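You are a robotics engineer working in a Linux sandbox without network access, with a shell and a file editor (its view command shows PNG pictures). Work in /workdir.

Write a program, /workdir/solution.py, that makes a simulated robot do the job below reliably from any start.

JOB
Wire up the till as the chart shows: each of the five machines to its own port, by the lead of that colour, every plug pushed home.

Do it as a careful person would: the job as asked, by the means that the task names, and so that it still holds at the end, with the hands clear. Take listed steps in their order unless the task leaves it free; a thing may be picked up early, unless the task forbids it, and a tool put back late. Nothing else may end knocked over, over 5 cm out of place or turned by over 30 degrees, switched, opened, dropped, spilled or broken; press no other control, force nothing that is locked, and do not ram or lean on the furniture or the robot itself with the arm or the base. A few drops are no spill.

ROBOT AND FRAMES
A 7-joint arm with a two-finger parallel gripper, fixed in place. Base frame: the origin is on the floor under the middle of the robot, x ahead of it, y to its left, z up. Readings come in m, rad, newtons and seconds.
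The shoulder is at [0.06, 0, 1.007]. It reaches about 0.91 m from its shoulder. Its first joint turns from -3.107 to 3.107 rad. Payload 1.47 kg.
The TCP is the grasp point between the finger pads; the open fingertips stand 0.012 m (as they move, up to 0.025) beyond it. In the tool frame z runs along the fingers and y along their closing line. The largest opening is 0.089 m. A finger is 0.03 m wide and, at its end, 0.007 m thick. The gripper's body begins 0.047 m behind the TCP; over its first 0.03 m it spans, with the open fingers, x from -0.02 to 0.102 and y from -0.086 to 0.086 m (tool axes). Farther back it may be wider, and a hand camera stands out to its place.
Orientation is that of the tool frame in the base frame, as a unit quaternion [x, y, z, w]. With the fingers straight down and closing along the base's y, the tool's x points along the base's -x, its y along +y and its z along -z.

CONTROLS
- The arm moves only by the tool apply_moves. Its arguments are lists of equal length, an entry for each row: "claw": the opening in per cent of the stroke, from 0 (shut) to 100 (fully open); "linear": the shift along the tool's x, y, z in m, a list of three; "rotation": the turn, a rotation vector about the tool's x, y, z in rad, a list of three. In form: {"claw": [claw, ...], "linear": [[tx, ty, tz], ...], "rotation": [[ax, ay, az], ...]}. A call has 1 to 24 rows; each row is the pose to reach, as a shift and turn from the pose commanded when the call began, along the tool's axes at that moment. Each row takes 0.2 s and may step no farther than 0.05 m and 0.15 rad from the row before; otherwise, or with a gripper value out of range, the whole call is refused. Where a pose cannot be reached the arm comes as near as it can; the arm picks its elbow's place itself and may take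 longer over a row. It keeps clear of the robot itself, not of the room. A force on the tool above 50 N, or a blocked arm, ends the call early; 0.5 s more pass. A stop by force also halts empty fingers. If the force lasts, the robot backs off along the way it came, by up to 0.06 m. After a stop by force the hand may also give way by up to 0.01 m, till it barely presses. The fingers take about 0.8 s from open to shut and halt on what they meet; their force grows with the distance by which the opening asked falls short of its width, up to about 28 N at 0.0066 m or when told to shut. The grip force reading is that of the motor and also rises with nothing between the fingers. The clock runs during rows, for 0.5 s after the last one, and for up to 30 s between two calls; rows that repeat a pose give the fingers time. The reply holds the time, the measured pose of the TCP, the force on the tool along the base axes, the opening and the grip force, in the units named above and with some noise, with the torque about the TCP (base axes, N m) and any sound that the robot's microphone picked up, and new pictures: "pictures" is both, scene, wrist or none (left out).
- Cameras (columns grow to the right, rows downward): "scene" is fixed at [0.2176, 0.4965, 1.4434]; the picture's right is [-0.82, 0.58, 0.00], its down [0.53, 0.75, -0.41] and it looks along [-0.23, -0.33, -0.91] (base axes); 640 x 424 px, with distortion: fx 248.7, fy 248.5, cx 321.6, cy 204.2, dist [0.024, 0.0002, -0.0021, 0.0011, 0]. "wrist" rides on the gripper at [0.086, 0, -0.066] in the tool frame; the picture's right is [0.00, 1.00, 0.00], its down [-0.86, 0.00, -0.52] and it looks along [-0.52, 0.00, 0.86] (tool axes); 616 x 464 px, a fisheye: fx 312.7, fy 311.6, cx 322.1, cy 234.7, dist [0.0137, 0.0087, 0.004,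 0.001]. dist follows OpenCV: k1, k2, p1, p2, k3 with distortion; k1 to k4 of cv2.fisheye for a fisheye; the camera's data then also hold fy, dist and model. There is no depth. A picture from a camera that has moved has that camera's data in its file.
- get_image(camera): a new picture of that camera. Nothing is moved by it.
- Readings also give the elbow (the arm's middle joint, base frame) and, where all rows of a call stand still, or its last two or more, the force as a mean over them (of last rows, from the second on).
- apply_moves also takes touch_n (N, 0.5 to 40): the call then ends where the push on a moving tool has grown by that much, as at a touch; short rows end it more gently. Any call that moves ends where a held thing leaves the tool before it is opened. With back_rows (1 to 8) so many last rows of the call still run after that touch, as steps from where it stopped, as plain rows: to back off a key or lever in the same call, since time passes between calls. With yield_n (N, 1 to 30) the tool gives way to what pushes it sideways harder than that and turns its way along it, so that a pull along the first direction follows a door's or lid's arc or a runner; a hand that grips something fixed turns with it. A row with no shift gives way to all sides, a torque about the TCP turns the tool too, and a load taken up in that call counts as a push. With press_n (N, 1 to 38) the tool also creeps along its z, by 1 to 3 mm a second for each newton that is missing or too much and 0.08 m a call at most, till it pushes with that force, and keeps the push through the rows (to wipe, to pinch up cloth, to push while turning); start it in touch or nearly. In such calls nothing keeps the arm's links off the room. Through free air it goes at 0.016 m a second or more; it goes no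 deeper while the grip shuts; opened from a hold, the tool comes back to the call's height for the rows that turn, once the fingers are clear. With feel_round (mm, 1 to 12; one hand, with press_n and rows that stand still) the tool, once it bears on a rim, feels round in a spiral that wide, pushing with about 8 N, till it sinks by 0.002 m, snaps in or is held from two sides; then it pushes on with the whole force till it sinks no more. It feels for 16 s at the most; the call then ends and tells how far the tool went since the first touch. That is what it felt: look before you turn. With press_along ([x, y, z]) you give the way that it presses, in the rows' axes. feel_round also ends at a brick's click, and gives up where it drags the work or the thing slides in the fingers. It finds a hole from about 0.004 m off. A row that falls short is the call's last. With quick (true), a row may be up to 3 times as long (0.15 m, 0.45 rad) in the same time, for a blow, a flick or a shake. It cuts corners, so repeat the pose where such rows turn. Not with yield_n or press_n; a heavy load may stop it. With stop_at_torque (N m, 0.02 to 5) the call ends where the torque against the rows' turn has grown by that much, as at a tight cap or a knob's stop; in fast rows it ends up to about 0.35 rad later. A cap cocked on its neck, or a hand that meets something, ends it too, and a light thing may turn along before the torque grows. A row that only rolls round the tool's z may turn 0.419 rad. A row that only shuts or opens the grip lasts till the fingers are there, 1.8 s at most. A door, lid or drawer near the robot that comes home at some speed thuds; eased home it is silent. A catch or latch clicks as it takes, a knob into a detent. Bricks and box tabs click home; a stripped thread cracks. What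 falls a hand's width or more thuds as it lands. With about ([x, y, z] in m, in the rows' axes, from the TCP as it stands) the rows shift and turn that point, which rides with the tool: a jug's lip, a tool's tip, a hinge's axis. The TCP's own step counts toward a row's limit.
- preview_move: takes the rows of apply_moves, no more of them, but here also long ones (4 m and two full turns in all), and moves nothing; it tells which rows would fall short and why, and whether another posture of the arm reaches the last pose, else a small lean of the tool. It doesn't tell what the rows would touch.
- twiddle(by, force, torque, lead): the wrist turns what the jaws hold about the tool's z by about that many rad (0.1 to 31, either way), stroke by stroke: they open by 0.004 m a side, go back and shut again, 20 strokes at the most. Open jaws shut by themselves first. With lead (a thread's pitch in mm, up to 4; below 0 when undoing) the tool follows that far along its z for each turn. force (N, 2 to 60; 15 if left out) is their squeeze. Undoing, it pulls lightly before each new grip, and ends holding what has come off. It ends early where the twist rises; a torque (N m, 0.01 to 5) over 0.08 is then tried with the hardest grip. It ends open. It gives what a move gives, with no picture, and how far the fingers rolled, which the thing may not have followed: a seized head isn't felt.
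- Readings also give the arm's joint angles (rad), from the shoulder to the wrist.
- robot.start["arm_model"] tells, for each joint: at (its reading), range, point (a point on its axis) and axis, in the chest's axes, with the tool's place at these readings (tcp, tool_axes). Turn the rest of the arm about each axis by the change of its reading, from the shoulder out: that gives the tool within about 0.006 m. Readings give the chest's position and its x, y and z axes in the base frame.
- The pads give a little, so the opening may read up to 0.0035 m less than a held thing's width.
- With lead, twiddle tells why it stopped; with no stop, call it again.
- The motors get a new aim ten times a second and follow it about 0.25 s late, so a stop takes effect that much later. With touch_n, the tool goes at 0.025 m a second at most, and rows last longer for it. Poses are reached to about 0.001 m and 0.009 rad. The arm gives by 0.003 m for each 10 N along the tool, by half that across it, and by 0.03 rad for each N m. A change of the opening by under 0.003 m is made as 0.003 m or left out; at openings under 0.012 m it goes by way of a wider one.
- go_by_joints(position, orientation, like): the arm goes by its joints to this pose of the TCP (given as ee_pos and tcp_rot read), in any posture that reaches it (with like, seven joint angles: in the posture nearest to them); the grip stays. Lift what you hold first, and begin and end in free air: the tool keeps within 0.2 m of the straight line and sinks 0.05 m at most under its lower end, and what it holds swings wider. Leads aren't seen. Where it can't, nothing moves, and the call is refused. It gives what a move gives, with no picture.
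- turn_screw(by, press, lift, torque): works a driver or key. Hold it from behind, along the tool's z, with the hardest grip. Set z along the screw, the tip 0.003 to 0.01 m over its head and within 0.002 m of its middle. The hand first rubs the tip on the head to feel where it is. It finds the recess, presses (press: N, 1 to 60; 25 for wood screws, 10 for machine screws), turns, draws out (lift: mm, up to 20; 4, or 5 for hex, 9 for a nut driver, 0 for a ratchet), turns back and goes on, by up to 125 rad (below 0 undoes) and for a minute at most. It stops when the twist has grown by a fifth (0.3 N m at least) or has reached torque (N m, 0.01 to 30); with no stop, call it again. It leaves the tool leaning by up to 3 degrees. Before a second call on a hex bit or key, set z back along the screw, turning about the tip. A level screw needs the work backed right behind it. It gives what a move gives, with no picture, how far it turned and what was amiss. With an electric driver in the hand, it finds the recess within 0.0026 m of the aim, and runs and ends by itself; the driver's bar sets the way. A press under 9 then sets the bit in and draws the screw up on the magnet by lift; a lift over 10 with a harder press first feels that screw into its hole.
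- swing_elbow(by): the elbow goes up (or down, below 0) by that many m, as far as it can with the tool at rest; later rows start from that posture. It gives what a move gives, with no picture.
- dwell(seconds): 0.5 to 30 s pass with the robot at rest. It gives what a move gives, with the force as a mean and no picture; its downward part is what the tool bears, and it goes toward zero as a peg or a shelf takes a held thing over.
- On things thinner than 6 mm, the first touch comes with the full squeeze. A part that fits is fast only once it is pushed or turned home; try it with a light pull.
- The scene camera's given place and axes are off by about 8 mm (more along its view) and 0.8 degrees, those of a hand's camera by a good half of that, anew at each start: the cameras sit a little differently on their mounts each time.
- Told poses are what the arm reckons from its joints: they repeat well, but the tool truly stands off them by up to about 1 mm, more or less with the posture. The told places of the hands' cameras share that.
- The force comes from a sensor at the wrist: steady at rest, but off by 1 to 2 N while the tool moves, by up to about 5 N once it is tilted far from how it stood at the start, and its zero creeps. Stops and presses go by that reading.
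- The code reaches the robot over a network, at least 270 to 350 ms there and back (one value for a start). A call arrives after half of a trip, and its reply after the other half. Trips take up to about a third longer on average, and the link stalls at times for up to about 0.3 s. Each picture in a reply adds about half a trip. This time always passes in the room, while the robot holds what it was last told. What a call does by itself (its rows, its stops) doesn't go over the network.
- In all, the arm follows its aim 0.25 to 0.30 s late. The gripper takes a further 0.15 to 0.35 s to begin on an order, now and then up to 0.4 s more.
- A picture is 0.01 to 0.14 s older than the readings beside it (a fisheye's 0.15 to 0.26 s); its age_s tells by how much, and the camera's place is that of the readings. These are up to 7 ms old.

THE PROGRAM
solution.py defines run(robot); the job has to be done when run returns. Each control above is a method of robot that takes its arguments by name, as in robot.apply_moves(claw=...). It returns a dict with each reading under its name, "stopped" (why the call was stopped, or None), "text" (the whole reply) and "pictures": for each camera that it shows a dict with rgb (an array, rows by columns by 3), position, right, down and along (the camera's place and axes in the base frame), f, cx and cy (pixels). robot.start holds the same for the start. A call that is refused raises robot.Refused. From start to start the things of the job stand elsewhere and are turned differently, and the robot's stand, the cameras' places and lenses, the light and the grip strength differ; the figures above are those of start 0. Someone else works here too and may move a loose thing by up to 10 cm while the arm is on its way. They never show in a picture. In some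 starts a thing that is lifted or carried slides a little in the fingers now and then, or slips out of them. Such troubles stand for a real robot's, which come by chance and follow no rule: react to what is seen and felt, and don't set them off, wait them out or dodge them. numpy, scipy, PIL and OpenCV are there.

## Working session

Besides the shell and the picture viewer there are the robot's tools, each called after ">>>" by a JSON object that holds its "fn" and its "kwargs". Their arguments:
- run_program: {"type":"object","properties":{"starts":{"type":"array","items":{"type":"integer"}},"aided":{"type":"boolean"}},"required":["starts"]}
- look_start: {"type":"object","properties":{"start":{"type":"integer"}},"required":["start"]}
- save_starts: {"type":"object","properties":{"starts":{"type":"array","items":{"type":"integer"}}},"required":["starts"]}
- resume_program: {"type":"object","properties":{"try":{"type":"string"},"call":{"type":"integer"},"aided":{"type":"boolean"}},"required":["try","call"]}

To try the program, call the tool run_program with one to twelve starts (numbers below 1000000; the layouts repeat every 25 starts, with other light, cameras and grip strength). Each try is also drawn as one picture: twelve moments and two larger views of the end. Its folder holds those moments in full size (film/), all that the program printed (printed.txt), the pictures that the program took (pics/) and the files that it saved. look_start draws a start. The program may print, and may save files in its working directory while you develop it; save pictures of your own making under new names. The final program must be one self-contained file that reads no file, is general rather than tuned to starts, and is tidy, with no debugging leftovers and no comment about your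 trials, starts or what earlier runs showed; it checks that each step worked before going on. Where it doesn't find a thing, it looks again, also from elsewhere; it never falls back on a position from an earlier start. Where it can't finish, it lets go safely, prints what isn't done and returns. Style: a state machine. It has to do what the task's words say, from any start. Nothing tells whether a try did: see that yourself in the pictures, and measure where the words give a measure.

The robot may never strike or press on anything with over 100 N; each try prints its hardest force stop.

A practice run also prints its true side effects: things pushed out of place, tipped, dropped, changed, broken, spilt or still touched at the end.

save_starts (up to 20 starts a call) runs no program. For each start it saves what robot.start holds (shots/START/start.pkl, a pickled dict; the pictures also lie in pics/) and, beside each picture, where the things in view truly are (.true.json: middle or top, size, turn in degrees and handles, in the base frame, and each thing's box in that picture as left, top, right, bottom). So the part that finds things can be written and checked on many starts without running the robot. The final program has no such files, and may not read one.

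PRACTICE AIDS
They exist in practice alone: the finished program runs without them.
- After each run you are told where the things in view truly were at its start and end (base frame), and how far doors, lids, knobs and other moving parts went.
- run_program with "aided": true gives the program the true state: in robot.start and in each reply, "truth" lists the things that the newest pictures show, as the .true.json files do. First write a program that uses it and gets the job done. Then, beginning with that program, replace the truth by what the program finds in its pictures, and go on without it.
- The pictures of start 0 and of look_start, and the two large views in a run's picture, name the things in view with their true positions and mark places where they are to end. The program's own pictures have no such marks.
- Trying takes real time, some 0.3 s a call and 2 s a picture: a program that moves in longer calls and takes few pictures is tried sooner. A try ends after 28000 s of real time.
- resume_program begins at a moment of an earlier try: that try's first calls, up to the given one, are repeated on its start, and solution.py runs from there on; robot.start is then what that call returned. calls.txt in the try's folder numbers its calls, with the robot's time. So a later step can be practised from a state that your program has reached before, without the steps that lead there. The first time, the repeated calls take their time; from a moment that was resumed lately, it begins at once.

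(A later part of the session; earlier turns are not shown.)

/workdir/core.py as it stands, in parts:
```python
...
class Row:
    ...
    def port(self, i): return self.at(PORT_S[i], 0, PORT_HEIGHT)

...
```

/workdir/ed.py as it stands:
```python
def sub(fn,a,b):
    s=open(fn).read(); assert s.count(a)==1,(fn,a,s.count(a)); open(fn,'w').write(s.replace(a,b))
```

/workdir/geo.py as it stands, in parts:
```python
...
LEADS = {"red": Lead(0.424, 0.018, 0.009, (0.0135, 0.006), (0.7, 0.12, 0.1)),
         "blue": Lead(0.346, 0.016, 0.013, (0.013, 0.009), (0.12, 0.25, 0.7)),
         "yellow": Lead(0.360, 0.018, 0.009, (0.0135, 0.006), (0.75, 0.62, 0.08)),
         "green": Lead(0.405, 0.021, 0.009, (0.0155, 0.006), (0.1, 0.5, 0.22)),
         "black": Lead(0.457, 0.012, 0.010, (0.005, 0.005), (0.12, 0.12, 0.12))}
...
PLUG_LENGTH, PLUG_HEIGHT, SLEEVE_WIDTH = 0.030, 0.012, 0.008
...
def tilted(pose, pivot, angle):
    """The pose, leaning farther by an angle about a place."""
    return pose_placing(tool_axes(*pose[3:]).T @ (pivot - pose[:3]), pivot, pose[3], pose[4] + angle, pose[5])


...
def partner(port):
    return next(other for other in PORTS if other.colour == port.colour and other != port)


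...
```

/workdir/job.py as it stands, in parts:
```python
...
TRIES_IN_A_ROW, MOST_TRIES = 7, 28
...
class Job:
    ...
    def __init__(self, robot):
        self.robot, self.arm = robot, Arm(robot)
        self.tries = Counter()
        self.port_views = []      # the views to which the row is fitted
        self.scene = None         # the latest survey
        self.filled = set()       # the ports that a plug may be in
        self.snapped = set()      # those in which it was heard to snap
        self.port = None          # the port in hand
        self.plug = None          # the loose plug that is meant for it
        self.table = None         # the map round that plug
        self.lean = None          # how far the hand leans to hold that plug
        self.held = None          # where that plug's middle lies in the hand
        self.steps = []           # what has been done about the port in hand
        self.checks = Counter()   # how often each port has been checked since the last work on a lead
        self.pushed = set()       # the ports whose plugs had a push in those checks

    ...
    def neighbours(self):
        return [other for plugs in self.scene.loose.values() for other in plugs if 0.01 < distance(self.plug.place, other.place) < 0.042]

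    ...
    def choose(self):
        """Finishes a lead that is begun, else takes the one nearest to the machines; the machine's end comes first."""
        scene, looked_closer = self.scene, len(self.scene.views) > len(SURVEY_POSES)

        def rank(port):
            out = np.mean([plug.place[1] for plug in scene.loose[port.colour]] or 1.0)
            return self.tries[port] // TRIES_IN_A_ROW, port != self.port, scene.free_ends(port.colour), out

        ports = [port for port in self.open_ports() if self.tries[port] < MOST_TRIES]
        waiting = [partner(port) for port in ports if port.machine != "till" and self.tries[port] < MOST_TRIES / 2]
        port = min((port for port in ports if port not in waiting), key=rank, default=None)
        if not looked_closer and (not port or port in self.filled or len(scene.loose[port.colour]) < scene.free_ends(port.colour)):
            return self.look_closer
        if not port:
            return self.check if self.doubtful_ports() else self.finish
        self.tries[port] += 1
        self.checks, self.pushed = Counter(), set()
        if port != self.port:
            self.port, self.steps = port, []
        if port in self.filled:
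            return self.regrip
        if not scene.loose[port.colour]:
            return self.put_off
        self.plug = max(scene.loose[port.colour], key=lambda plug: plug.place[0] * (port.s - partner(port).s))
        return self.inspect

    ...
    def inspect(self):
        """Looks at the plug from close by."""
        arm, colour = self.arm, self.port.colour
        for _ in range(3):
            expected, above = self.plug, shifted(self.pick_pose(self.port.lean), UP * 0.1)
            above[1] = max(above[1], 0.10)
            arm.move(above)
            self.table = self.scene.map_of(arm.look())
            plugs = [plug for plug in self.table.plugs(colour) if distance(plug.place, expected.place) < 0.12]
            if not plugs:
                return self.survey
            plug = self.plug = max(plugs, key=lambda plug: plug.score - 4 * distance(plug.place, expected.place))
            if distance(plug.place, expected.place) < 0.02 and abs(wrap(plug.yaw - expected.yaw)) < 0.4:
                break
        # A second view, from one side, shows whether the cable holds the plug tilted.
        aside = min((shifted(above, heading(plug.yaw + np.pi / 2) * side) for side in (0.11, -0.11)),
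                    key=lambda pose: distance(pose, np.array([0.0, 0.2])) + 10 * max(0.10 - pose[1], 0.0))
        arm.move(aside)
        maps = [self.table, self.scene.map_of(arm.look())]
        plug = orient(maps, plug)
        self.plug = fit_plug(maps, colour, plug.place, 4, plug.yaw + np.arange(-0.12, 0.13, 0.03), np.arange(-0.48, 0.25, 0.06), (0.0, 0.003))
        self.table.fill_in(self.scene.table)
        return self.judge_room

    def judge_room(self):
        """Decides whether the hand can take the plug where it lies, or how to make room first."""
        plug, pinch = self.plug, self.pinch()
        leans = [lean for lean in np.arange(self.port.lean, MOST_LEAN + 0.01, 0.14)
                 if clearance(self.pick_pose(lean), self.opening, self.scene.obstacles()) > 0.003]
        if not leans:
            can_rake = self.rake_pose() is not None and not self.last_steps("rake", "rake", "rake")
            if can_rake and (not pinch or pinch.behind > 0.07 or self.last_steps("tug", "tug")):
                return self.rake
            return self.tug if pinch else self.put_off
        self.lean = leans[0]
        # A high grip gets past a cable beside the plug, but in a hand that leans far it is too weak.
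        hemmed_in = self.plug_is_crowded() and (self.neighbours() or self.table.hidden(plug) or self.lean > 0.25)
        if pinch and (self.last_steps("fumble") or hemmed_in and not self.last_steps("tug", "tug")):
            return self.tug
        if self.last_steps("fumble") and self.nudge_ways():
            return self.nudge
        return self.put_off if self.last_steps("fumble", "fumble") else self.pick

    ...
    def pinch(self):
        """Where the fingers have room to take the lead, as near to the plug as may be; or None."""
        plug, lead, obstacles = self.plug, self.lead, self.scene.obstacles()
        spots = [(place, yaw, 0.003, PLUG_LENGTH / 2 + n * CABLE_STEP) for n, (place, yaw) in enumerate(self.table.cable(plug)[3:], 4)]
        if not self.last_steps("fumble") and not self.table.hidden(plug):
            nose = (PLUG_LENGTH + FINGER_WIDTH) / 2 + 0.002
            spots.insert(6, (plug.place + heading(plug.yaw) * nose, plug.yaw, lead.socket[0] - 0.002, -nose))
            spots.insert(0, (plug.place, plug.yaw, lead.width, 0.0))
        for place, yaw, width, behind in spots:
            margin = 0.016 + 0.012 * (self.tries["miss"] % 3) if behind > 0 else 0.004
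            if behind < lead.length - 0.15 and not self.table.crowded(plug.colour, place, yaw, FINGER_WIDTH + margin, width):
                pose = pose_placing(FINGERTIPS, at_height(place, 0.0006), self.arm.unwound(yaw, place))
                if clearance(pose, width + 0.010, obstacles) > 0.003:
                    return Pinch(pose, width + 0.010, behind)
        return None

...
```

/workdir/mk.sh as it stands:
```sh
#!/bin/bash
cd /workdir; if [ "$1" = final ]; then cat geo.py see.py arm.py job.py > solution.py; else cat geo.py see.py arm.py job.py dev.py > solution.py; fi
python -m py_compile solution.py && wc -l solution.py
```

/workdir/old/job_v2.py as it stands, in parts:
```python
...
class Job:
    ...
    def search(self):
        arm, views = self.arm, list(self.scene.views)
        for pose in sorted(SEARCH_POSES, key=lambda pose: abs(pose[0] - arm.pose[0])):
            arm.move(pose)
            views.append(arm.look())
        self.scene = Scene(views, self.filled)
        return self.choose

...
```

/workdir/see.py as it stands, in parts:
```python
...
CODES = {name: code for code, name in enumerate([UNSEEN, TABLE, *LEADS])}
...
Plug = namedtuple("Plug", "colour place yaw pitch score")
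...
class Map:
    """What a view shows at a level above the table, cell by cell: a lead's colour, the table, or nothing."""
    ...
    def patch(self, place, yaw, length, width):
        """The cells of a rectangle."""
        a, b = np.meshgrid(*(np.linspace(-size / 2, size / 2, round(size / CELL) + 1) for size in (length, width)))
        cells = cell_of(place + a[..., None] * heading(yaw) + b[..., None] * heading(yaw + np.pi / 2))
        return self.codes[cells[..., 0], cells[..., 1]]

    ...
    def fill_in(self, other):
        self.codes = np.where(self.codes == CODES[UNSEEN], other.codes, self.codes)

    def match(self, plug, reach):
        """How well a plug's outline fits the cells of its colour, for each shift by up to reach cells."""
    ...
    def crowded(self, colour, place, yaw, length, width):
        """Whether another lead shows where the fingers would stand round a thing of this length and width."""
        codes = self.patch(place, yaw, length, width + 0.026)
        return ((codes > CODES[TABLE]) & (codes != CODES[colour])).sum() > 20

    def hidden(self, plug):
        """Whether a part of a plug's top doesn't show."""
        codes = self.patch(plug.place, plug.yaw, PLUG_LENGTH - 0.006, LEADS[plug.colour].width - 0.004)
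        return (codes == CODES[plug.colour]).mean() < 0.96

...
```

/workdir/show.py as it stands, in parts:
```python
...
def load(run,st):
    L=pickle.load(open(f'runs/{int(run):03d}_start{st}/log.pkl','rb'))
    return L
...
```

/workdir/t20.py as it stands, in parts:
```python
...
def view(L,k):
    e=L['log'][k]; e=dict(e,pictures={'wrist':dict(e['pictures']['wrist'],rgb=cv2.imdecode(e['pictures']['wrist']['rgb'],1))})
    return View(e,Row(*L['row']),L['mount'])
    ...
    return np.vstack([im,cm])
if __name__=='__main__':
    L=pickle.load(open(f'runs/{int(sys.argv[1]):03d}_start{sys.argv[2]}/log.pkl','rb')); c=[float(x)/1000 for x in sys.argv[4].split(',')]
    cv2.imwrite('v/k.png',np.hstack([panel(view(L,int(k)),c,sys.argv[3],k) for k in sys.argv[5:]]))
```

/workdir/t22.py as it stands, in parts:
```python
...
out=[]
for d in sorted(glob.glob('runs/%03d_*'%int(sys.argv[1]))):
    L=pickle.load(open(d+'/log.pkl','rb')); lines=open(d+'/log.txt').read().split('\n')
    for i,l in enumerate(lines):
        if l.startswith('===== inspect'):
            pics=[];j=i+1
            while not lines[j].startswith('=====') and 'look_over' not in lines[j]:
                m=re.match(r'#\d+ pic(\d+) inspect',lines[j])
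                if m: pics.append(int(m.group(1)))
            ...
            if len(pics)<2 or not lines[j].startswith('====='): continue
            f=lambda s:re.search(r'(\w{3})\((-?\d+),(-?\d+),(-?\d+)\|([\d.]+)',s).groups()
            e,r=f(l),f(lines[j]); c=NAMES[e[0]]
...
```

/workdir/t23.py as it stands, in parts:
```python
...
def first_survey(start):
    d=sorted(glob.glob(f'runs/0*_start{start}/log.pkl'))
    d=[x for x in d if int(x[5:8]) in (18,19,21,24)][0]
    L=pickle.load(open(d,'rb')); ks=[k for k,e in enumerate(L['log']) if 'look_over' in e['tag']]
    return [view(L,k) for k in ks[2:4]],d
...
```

View /workdir/v/k1.png

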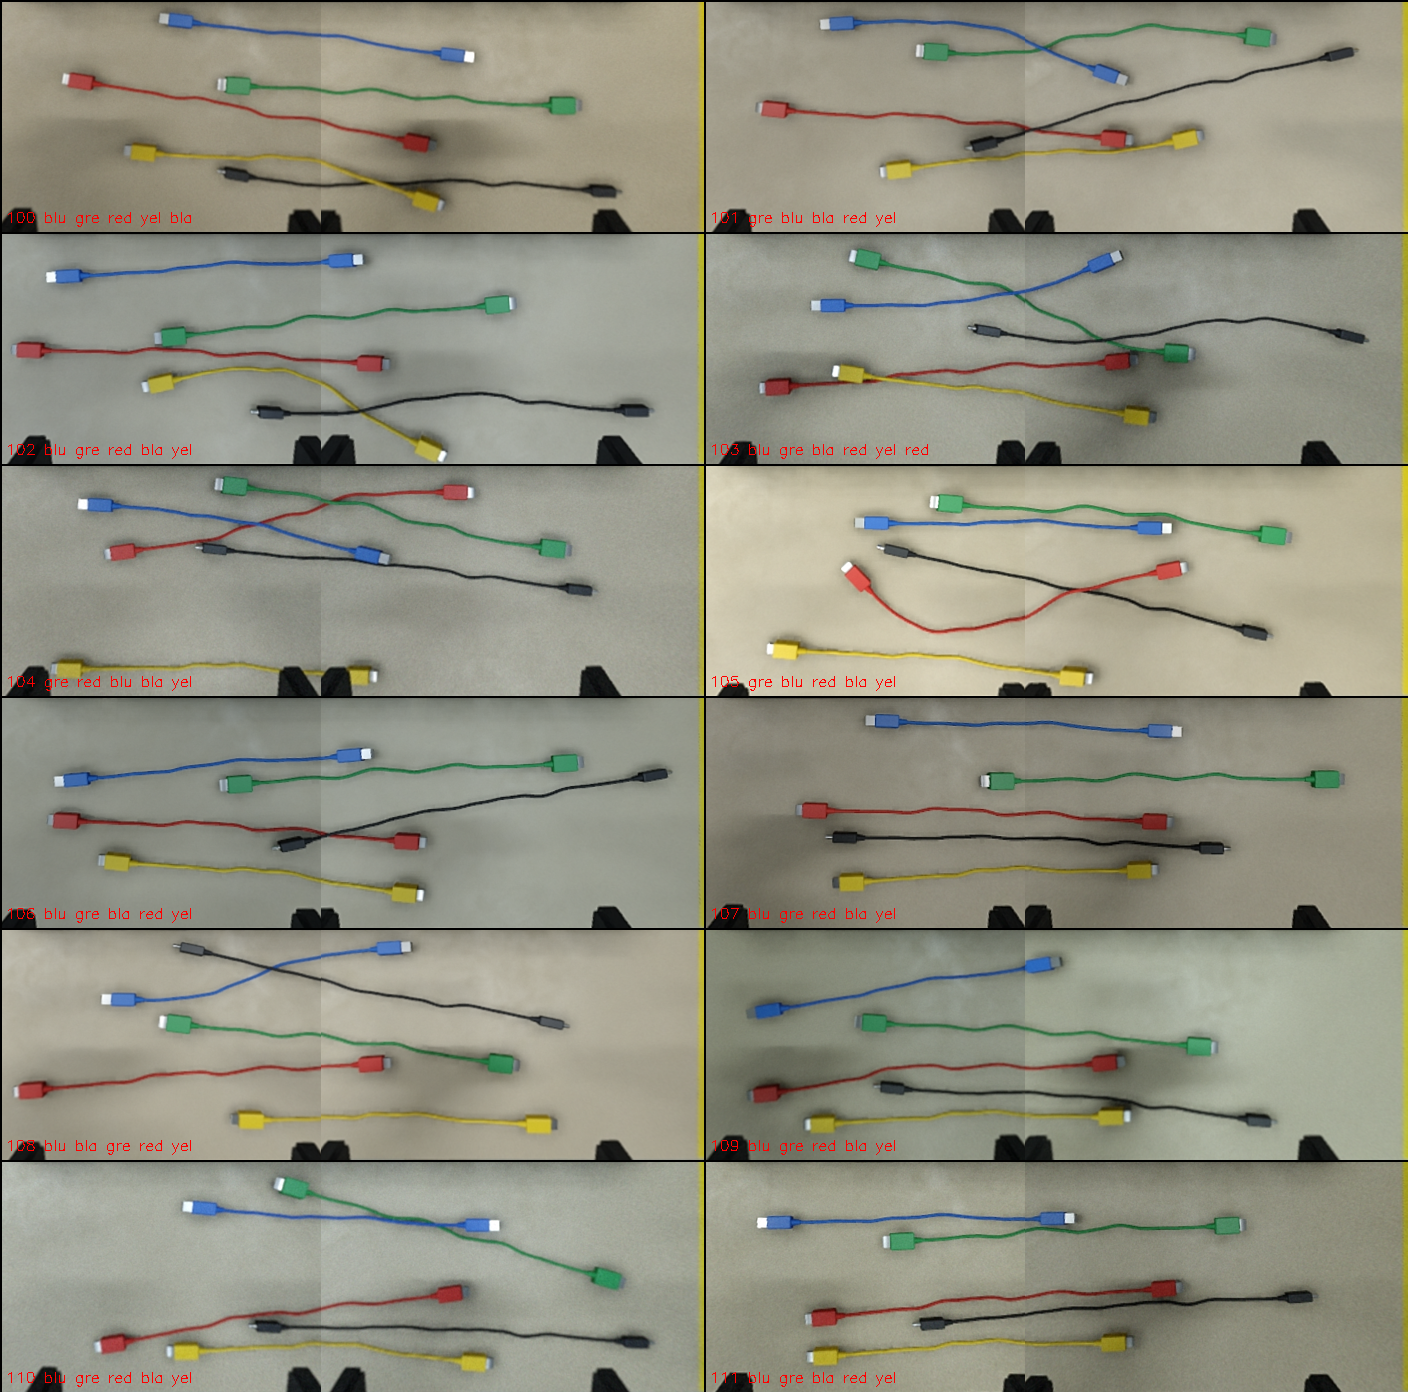

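View /workdir/v/k.png

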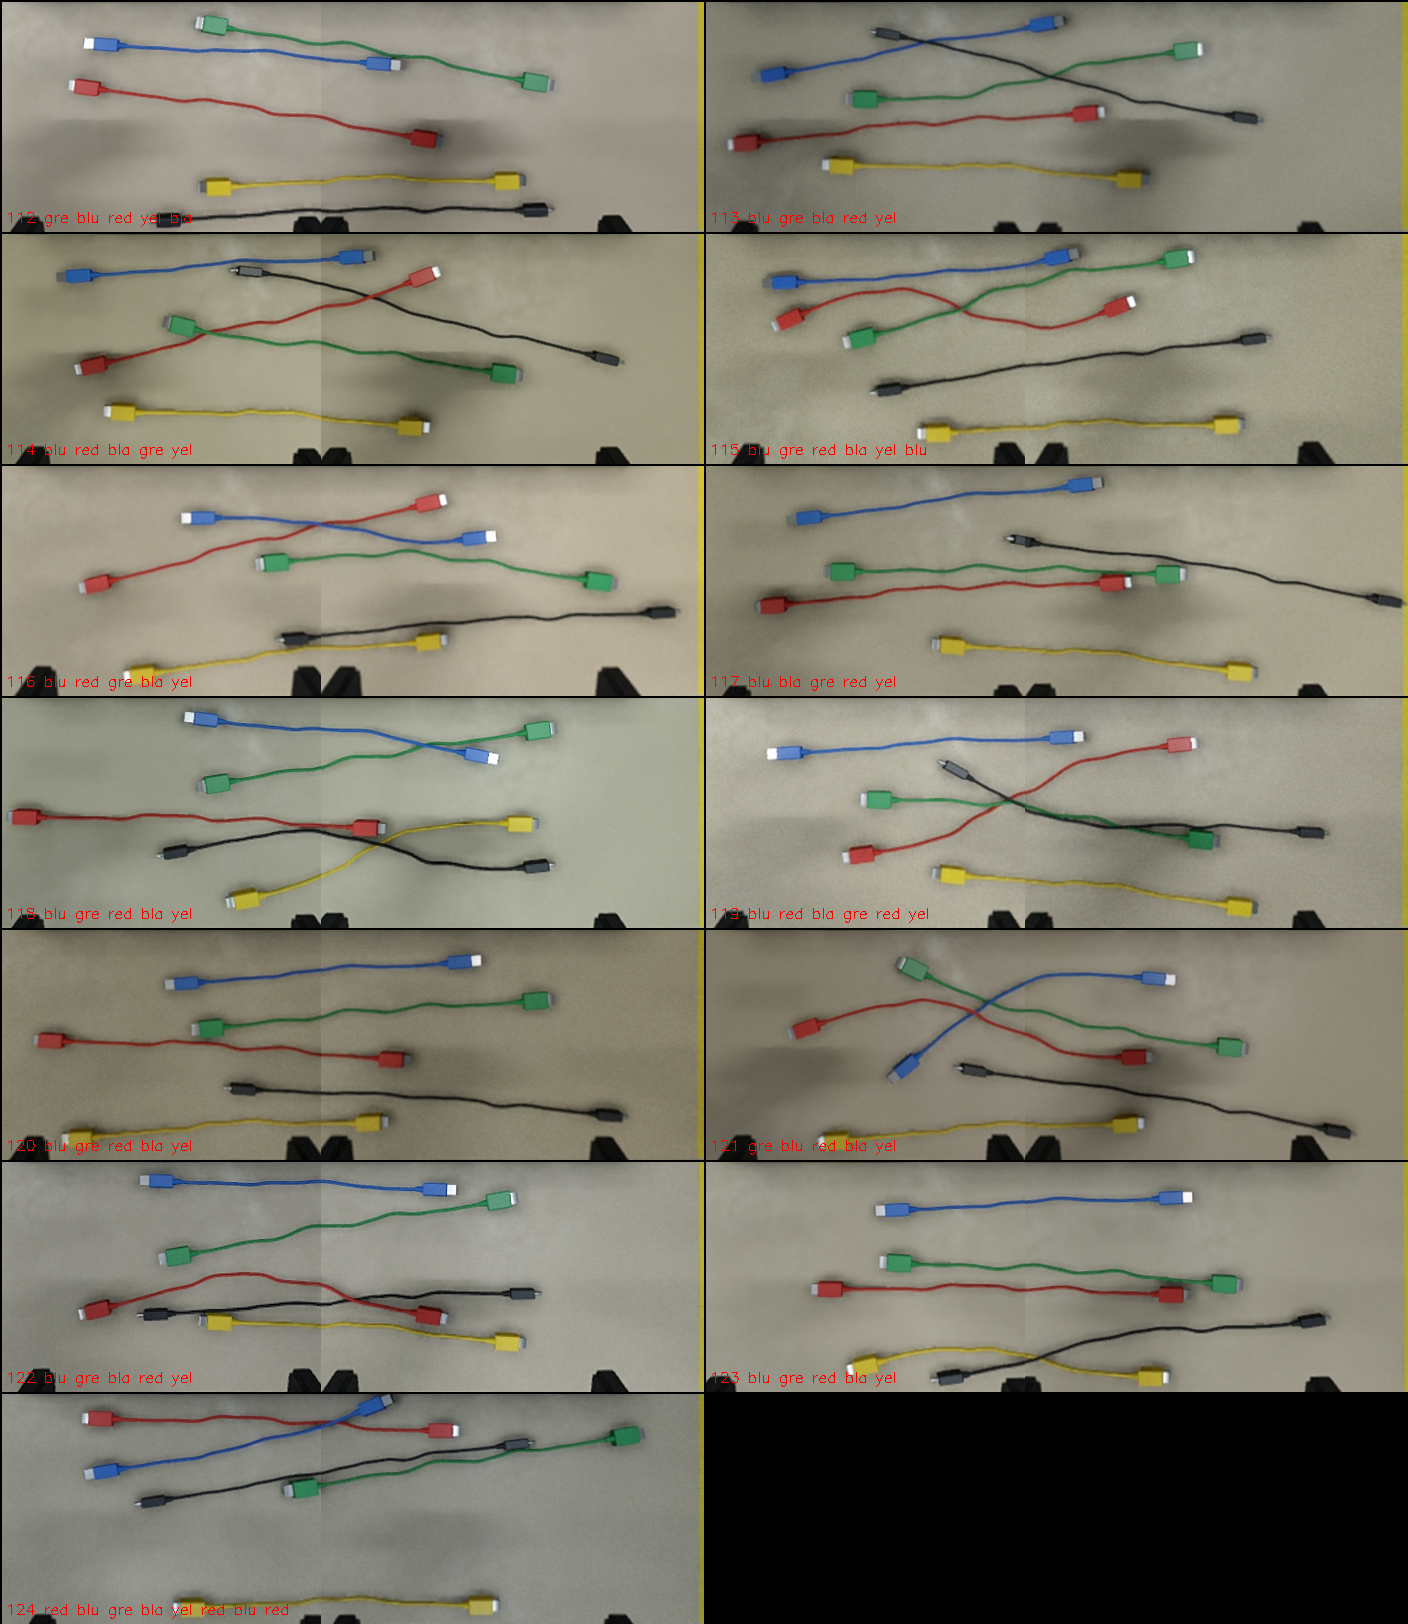

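```bash
cd /workdir && cat > t24.py <<'EOF'
"""crowded picks and their outcomes"""
import glob,re,time,sys
exec(open('t20.py').read().split("if __name__")[0])
NAMES={c[:3]:c for c in LEADS}
n=0
for d in sorted(sum((glob.glob('runs/%03d_*'%int(r)) for r in sys.argv[1:]),[])):
    if d.endswith('021_start5019'): continue
    L=pickle.load(open(d+'/log.pkl','rb')); lines=open(d+'/log.txt').read().split('\n')
    for i,l in enumerate(lines):
        if l.startswith('===== inspect'):
            pics=[];j=i+1
            while not lines[j].startswith('=====') and 'look_over' not in lines[j]:
                m=re.match(r'#\d+ pic(\d+) inspect',lines[j])
                if m: pics.append(int(m.group(1)))
                j+=1
            if len(pics)<2 or not lines[j].startswith('===== pick'): continue
            r=re.search(r'(\w{3})\((-?\d+),(-?\d+),(-?\d+)\|([\d.]+)',lines[j]).groups(); c=NAMES[r[0]]
            k=j+1; steps=[]; notes=''
            while 'SEEN' not in lines[k]:
                if lines[k].startswith('====='): steps.append(lines[k].split()[1])
                if 'limit' in lines[k]: notes+=' SPIKE'
                k+=1
            maps=[Map(view(L,k)) for k in pics[-2:]]
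            plug=Plug(c,np.array([int(r[1]),int(r[2]),6])/1000,np.radians(int(r[3])),0,0); w=LEADS[c].width
            cr=[m.crowded(c,plug.place,plug.yaw,0.044,w) for m in maps]
            own=[(m.patch(plug.place,plug.yaw,PLUG_LENGTH-0.006,w-0.004)==CODES[c]).mean() for m in maps]
            n+=1; ok=steps[-1:]==['let_go']
            if cr[0] or min(own)<0.96 or not ok: print(d[5:],pics[-2:],c,'crowded',int(cr[0]),int(cr[1]),'own %.2f %.2f'%tuple(own),'OK' if ok else steps,notes,flush=True)
print(n)
EOF
(python t24.py 18 21 > v/a.txt 2>&1 &  python t24.py 19 24 > v/b.txt 2>&1; wait); cat v/a.txt v/b.txt | sort -k9,9n | awk '{print}' | cut -c1-140
```

```text
173
254
021_start124 [206, 207] black crowded 1 1 own 0.89 0.60 [] 
018_start107 [66, 67] blue crowded 1 1 own 0.99 0.51 OK 
019_start113 [34, 35] green crowded 1 1 own 0.99 1.00 OK 
018_start100 [14, 15] blue crowded 0 0 own 1.00 1.00 ['carry', 'lay_down'] 
018_start100 [22, 23] blue crowded 1 1 own 1.00 1.00 OK 
018_start100 [42, 43] yellow crowded 1 1 own 1.00 1.00 OK 
018_start101 [22, 23] green crowded 1 1 own 1.00 1.00 OK 
018_start101 [34, 35] blue crowded 1 1 own 1.00 1.00 OK 
018_start101 [42, 43] black crowded 1 1 own 1.00 1.00 OK 
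018_start101 [50, 51] red crowded 1 1 own 1.00 1.00 OK 
018_start101 [54, 55] yellow crowded 1 1 own 1.00 1.00 OK 
018_start102 [30, 31] red crowded 0 0 own 1.00 0.93 ['carry', 'lay_down'] 
018_start103 [26, 27] green crowded 1 1 own 1.00 1.00 OK 
018_start103 [42, 43] red crowded 1 1 own 1.00 1.00 OK 
018_start103 [50, 51] yellow crowded 1 0 own 1.00 1.00 OK 
018_start104 [24, 25] green crowded 1 1 own 1.00 1.00 OK 
018_start104 [28, 29] red crowded 0 0 own 1.00 0.95 OK 
018_start104 [32, 33] red crowded 1 1 own 1.00 1.00 OK 
018_start104 [40, 41] blue crowded 1 1 own 1.00 1.00 OK 
018_start105 [18, 19] green crowded 1 1 own 1.00 1.00 OK 
018_start105 [26, 27] blue crowded 1 1 own 1.00 1.00 OK 
018_start105 [34, 35] red crowded 1 1 own 1.00 1.00 OK 
018_start106 [30, 31] black crowded 1 1 own 1.00 1.00 OK 
018_start107 [18, 19] blue crowded 1 1 own 1.00 1.00 [] 
018_start107 [22, 23] blue crowded 1 1 own 1.00 1.00 [] 
018_start107 [38, 39] red crowded 0 0 own 1.00 1.00 ['carry', 'lay_down'] 
018_start107 [46, 47] red crowded 1 1 own 1.00 1.00 OK 
018_start108 [22, 23] black crowded 1 1 own 1.00 1.00 OK 
018_start110 [40, 41] red crowded 1 1 own 1.00 1.00 OK 
018_start111 [14, 15] blue crowded 1 1 own 1.00 1.00 OK 
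019_start100 [18, 19] blue crowded 1 1 own 1.00 1.00 OK 
019_start100 [38, 39] yellow crowded 1 1 own 1.00 1.00 OK 
019_start102 [30, 31] green crowded 1 0 own 1.00 1.00 OK 
019_start102 [34, 35] red crowded 0 0 own 1.00 0.71 OK 
019_start106 [30, 31] black crowded 1 1 own 1.00 1.00 OK 
019_start110 [40, 41] red crowded 1 1 own 1.00 1.00 OK 
019_start110 [48, 49] black crowded 1 0 own 1.00 1.00 OK 
019_start112 [34, 35] blue crowded 1 1 own 1.00 1.00 OK 
019_start113 [18, 19] blue crowded 1 0 own 1.00 1.00 OK 
019_start114 [18, 19] blue crowded 1 1 own 1.00 1.00 OK 
019_start114 [30, 31] red crowded 1 1 own 1.00 1.00 ['carry', 'lay_down'] 
019_start114 [42, 43] red crowded 1 1 own 1.00 1.00 OK 
019_start114 [46, 47] red crowded 1 1 own 1.00 1.00 OK 
019_start114 [66, 67] green crowded 1 0 own 1.00 1.00 OK 
019_start115 [14, 15] blue crowded 1 1 own 1.00 0.95 [] 
019_start115 [18, 19] blue crowded 1 1 own 1.00 0.94 [] 
019_start115 [34, 35] green crowded 1 1 own 1.00 1.00 OK 
019_start115 [46, 47] red crowded 1 0 own 1.00 1.00 OK 
019_start115 [90, 91] blue crowded 1 0 own 1.00 1.00 OK 
019_start115 [94, 95] blue crowded 1 1 own 1.00 0.74 OK 
019_start116 [22, 23] blue crowded 1 1 own 1.00 1.00 OK 
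019_start116 [46, 47] black crowded 1 1 own 1.00 1.00 OK 
019_start117 [31, 32] green crowded 1 1 own 1.00 1.00 ['carry', 'lay_down'] 
019_start117 [43, 44] green crowded 1 1 own 1.00 1.00 OK 
019_start118 [22, 23] blue crowded 1 1 own 1.00 1.00 OK 
019_start118 [42, 43] red crowded 1 1 own 1.00 1.00 ['carry', 'lay_down'] 
019_start118 [54, 55] black crowded 1 1 own 1.00 1.00 OK 
019_start118 [58, 59] yellow crowded 1 1 own 1.00 1.00 OK 
019_start119 [22, 23] red crowded 0 0 own 1.00 1.00 ['carry', 'lay_down'] 
019_start119 [30, 31] red crowded 1 1 own 1.00 1.00 OK 
019_start119 [38, 39] black crowded 1 1 own 1.00 1.00 OK 
021_start120 [18, 19] blue crowded 1 1 own 1.00 1.00 OK 
021_start121 [14, 15] green crowded 1 1 own 1.00 1.00 OK 
021_start121 [26, 27] blue crowded 1 1 own 1.00 1.00 OK 
021_start121 [30, 31] red crowded 0 0 own 1.00 0.89 OK 
021_start122 [18, 19] blue crowded 1 1 own 1.00 1.00 OK 
021_start122 [30, 31] green crowded 1 1 own 1.00 1.00 OK 
021_start122 [38, 39] black crowded 1 1 own 1.00 1.00 OK 
021_start123 [38, 39] green crowded 1 1 own 1.00 1.00 OK 
021_start123 [54, 55] black crowded 1 1 own 1.00 1.00 OK 
021_start124 [14, 15] red crowded 1 1 own 1.00 0.97 [] 
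021_start124 [164, 165] blue crowded 1 1 own 1.00 0.58 ['carry', 'lay_down'] 
021_start124 [176, 177] red crowded 1 1 own 1.00 1.00 OK 
021_start124 [18, 19] red crowded 1 1 own 1.00 0.93 [] 
021_start124 [190, 191] blue crowded 1 1 own 1.00 0.40 OK 
021_start124 [26, 27] blue crowded 1 1 own 1.00 1.00 [] 
021_start124 [30, 31] blue crowded 1 1 own 1.00 1.00 [] 
021_start124 [46, 47] green crowded 1 1 own 1.00 1.00 OK 
021_start124 [74, 75] red crowded 1 1 own 1.00 0.97 [] 
021_start124 [78, 79] red crowded 1 1 own 1.00 0.97 [] 
021_start124 [94, 95] red crowded 0 0 own 1.00 1.00 ['carry', 'lay_down'] 
021_start124 [98, 99] red crowded 0 0 own 1.00 1.00 ['carry', 'lay_down'] 
021_start5003 [22, 23] green crowded 1 1 own 1.00 1.00 OK 
021_start5003 [38, 39] red crowded 1 1 own 1.00 1.00 OK 
021_start5007 [22, 23] blue crowded 1 1 own 1.00 1.00 [] 
021_start5007 [26, 27] blue crowded 1 1 own 1.00 1.00 [] 
021_start5007 [46, 47] red crowded 1 1 own 1.00 1.00 OK 
021_start5007 [66, 67] blue crowded 1 1 own 1.00 0.51 OK 
021_start5011 [14, 15] blue crowded 1 1 own 1.00 1.00 OK 
021_start5011 [30, 31] red crowded 1 1 own 1.00 1.00 OK 
021_start5014 [18, 19] blue crowded 1 1 own 1.00 1.00 OK 
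021_start5014 [26, 27] red crowded 1 1 own 1.00 1.00 OK 
021_start5015 [14, 15] blue crowded 1 1 own 1.00 0.91 [] 
021_start5015 [18, 19] blue crowded 1 1 own 1.00 0.93 [] 
021_start5015 [34, 35] green crowded 1 1 own 1.00 1.00 OK 
021_start5015 [86, 87] blue crowded 1 1 own 1.00 0.91 OK 
021_start5018 [22, 23] blue crowded 1 1 own 1.00 1.00 OK 
021_start5018 [38, 39] red crowded 0 1 own 1.00 0.91 OK 
021_start5018 [42, 43] red crowded 1 1 own 1.00 1.00 OK 
021_start5018 [50, 51] black crowded 1 0 own 1.00 1.00 OK 
024_start124 [14, 15] red crowded 1 1 own 1.00 0.94 [] 
024_start124 [26, 27] red crowded 1 1 own 1.00 1.00 ['carry', 'lay_down'] 
024_start124 [30, 31] red crowded 1 1 own 1.00 1.00 OK 
024_start124 [42, 43] blue crowded 1 0 own 1.00 1.00 OK 
024_start124 [58, 59] green crowded 1 1 own 1.00 1.00 OK 
024_start124 [90, 91] blue crowded 1 1 own 1.00 0.70 []  SPIKE
024_start124 [98, 99] blue crowded 1 1 own 1.00 0.91 ['carry', 'find_socket', 'draw_out', 'lay_down'] 
024_start5007 [22, 23] blue crowded 1 1 own 1.00 1.00 [] 
024_start5007 [46, 47] red crowded 1 1 own 1.00 1.00 OK 
024_start5015 [14, 15] blue crowded 1 1 own 1.00 0.94 [] 
024_start5015 [42, 43] green crowded 1 1 own 1.00 1.00 OK 
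024_start5019 [26, 27] red crowded 1 1 own 1.00 1.00 OK 
024_start5019 [30, 31] red crowded 1 1 own 1.00 1.00 OK 
024_start5019 [38, 39] black crowded 1 1 own 1.00 1.00 OK 
024_start5019 [50, 51] green crowded 1 0 own 1.00 1.00 OK 
```

```bash
cd /workdir && cat > t25.py <<'EOF'
import glob,re
LEN=dict(red=424,blu=346,yel=360,gre=405,bla=457)
for s in range(100,125):
    d=[x for x in sorted(glob.glob(f'runs/0*_start{s}/log.txt')) if int(x[5:8]) in (18,19,21)][0]
    l=[x for x in open(d) if 'SEEN' in x][0]
    P={}
    for c,a,b in re.findall(r'(\w{3})\((-?\d+),(-?\d+),',l): P.setdefault(c,[]).append(int(b))
    m={c:sum(v)/len(v) for c,v in P.items()}
    o0=sorted(m,key=m.get); o1=sorted(m,key=lambda c:m[c]+0.35*LEN[c])
    print(s,' '.join('%s%d'%(c,m[c]) for c in o0),'' if o0==o1 else '   -> '+' '.join(o1))
EOF
python t25.py
```

```text
100 blu47 gre118 red139 yel217 bla226 
101 gre55 blu59 bla122 red153 yel191    -> blu gre bla red yel
102 blu45 gre109 red154 bla222 yel227    -> blu gre red yel bla
103 blu65 gre92 bla125 red176 yel201 
104 gre66 red72 blu82 bla130 yel257    -> blu gre red bla yel
105 gre68 blu76 red137 bla158 yel246    -> blu gre red bla yel
106 blu88 gre96 bla140 red167 yel224 
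107 blu37 gre104 red149 bla181 yel222 
108 blu57 bla72 gre143 red184 yel240 
109 blu74 gre132 red186 bla217 yel237    -> blu gre red yel bla
110 blu70 gre91 red196 bla215 yel243    -> blu gre red yel bla
111 blu74 gre91 red177 bla185 yel234 
112 gre67 blu67 red140 yel227 bla265    -> blu gre red yel bla
113 blu61 gre93 bla94 red159 yel212 
114 blu43 bla102 red111 gre145 yel231    -> blu red bla gre yel
115 blu47 gre82 red100 bla163 yel243 
116 blu79 red98 gre134 bla200 yel239 
117 blu47 bla131 gre135 red161 yel240    -> blu gre bla red yel
118 blu51 gre75 red156 bla201 yel204    -> blu gre red yel bla
119 blu61 red128 bla130 gre153 yel241 
120 blu56 gre107 red151 bla215 yel249 
121 gre100 blu116 red142 bla213 yel252    -> blu gre red bla yel
122 blu31 gre85 bla178 red189 yel212    -> blu gre red bla yel
123 blu54 gre140 red163 bla233 yel261    -> blu gre red yel bla
124 red40 blu58 gre87 bla99 yel265    -> blu red gre bla yel
```

```bash
cd /workdir && python - <<'EOF'
from ed import sub
sub('job.py','''        self.lean = None ''','''        self.covered = False      # whether something hides a part of that plug
        self.lean = None ''')
sub('job.py','''        self.table.fill_in(self.scene.table)
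''','''        self.table.fill_in(self.scene.table)
        self.covered = any(table.hidden(self.plug) for table in maps)
''')
sub('job.py','''(self.neighbours() or self.table.hidden(plug) or self.lean > 0.25)''','''(self.neighbours() or self.covered or self.lean > 0.25)''')
sub('job.py','''and not self.table.hidden(plug):''','''and not self.covered:''')
sub('job.py','''        # A second view, from one side, shows whether the cable holds the plug tilted.
''','''        # A second view, from one side, shows whether the plug is tilted and whether a cable hangs over it.
''')
sub('job.py','''        """Finishes a lead that is begun, else takes the one nearest to the machines; the machine's end comes first."""
''','''        """Finishes a lead that is begun, else takes a short one near the machines, whose loop will cover least of the others."""
''')
sub('job.py','''scene.loose[port.colour]] or 1.0)
''','''scene.loose[port.colour]] or 1.0) + 0.35 * LEADS[port.colour].length
''')
sub('job.py','''        waiting = [partner(port) for port in ports if port.machine != "till" and self.tries[port] < MOST_TRIES / 2]
''','''        # The till's end of a lead waits for the machine's end.
        waiting = [partner(port) for port in ports if port.machine != "till" and self.tries[port] < MOST_TRIES / 2]
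''')
sub('job.py','''        plug, pinch = self.plug, self.pinch()
        leans''','''        pinch = self.pinch()
        leans''')
EOF
sed -n '/def judge_room/,/Making room/p' job.py; ./mk.sh
```

```text
    def judge_room(self):
        """Decides whether the hand can take the plug where it lies, or how to make room first."""
        pinch = self.pinch()
        leans = [lean for lean in np.arange(self.port.lean, MOST_LEAN + 0.01, 0.14)
                 if clearance(self.pick_pose(lean), self.opening, self.scene.obstacles()) > 0.003]
        if not leans:
            can_rake = self.rake_pose() is not None and not self.last_steps("rake", "rake", "rake")
            if can_rake and (not pinch or pinch.behind > 0.07 or self.last_steps("tug", "tug")):
                return self.rake
            return self.tug if pinch else self.put_off
        self.lean = leans[0]
        # A high grip gets past a cable beside the plug, but in a hand that leans far it is too weak.
        hemmed_in = self.plug_is_crowded() and (self.neighbours() or self.covered or self.lean > 0.25)
        if pinch and (self.last_steps("fumble") or hemmed_in and not self.last_steps("tug", "tug")):
            return self.tug
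        if self.last_steps("fumble") and self.nudge_ways():
            return self.nudge
        return self.put_off if self.last_steps("fumble", "fumble") else self.pick

    # Making room round a plug.
1181 solution.py
```

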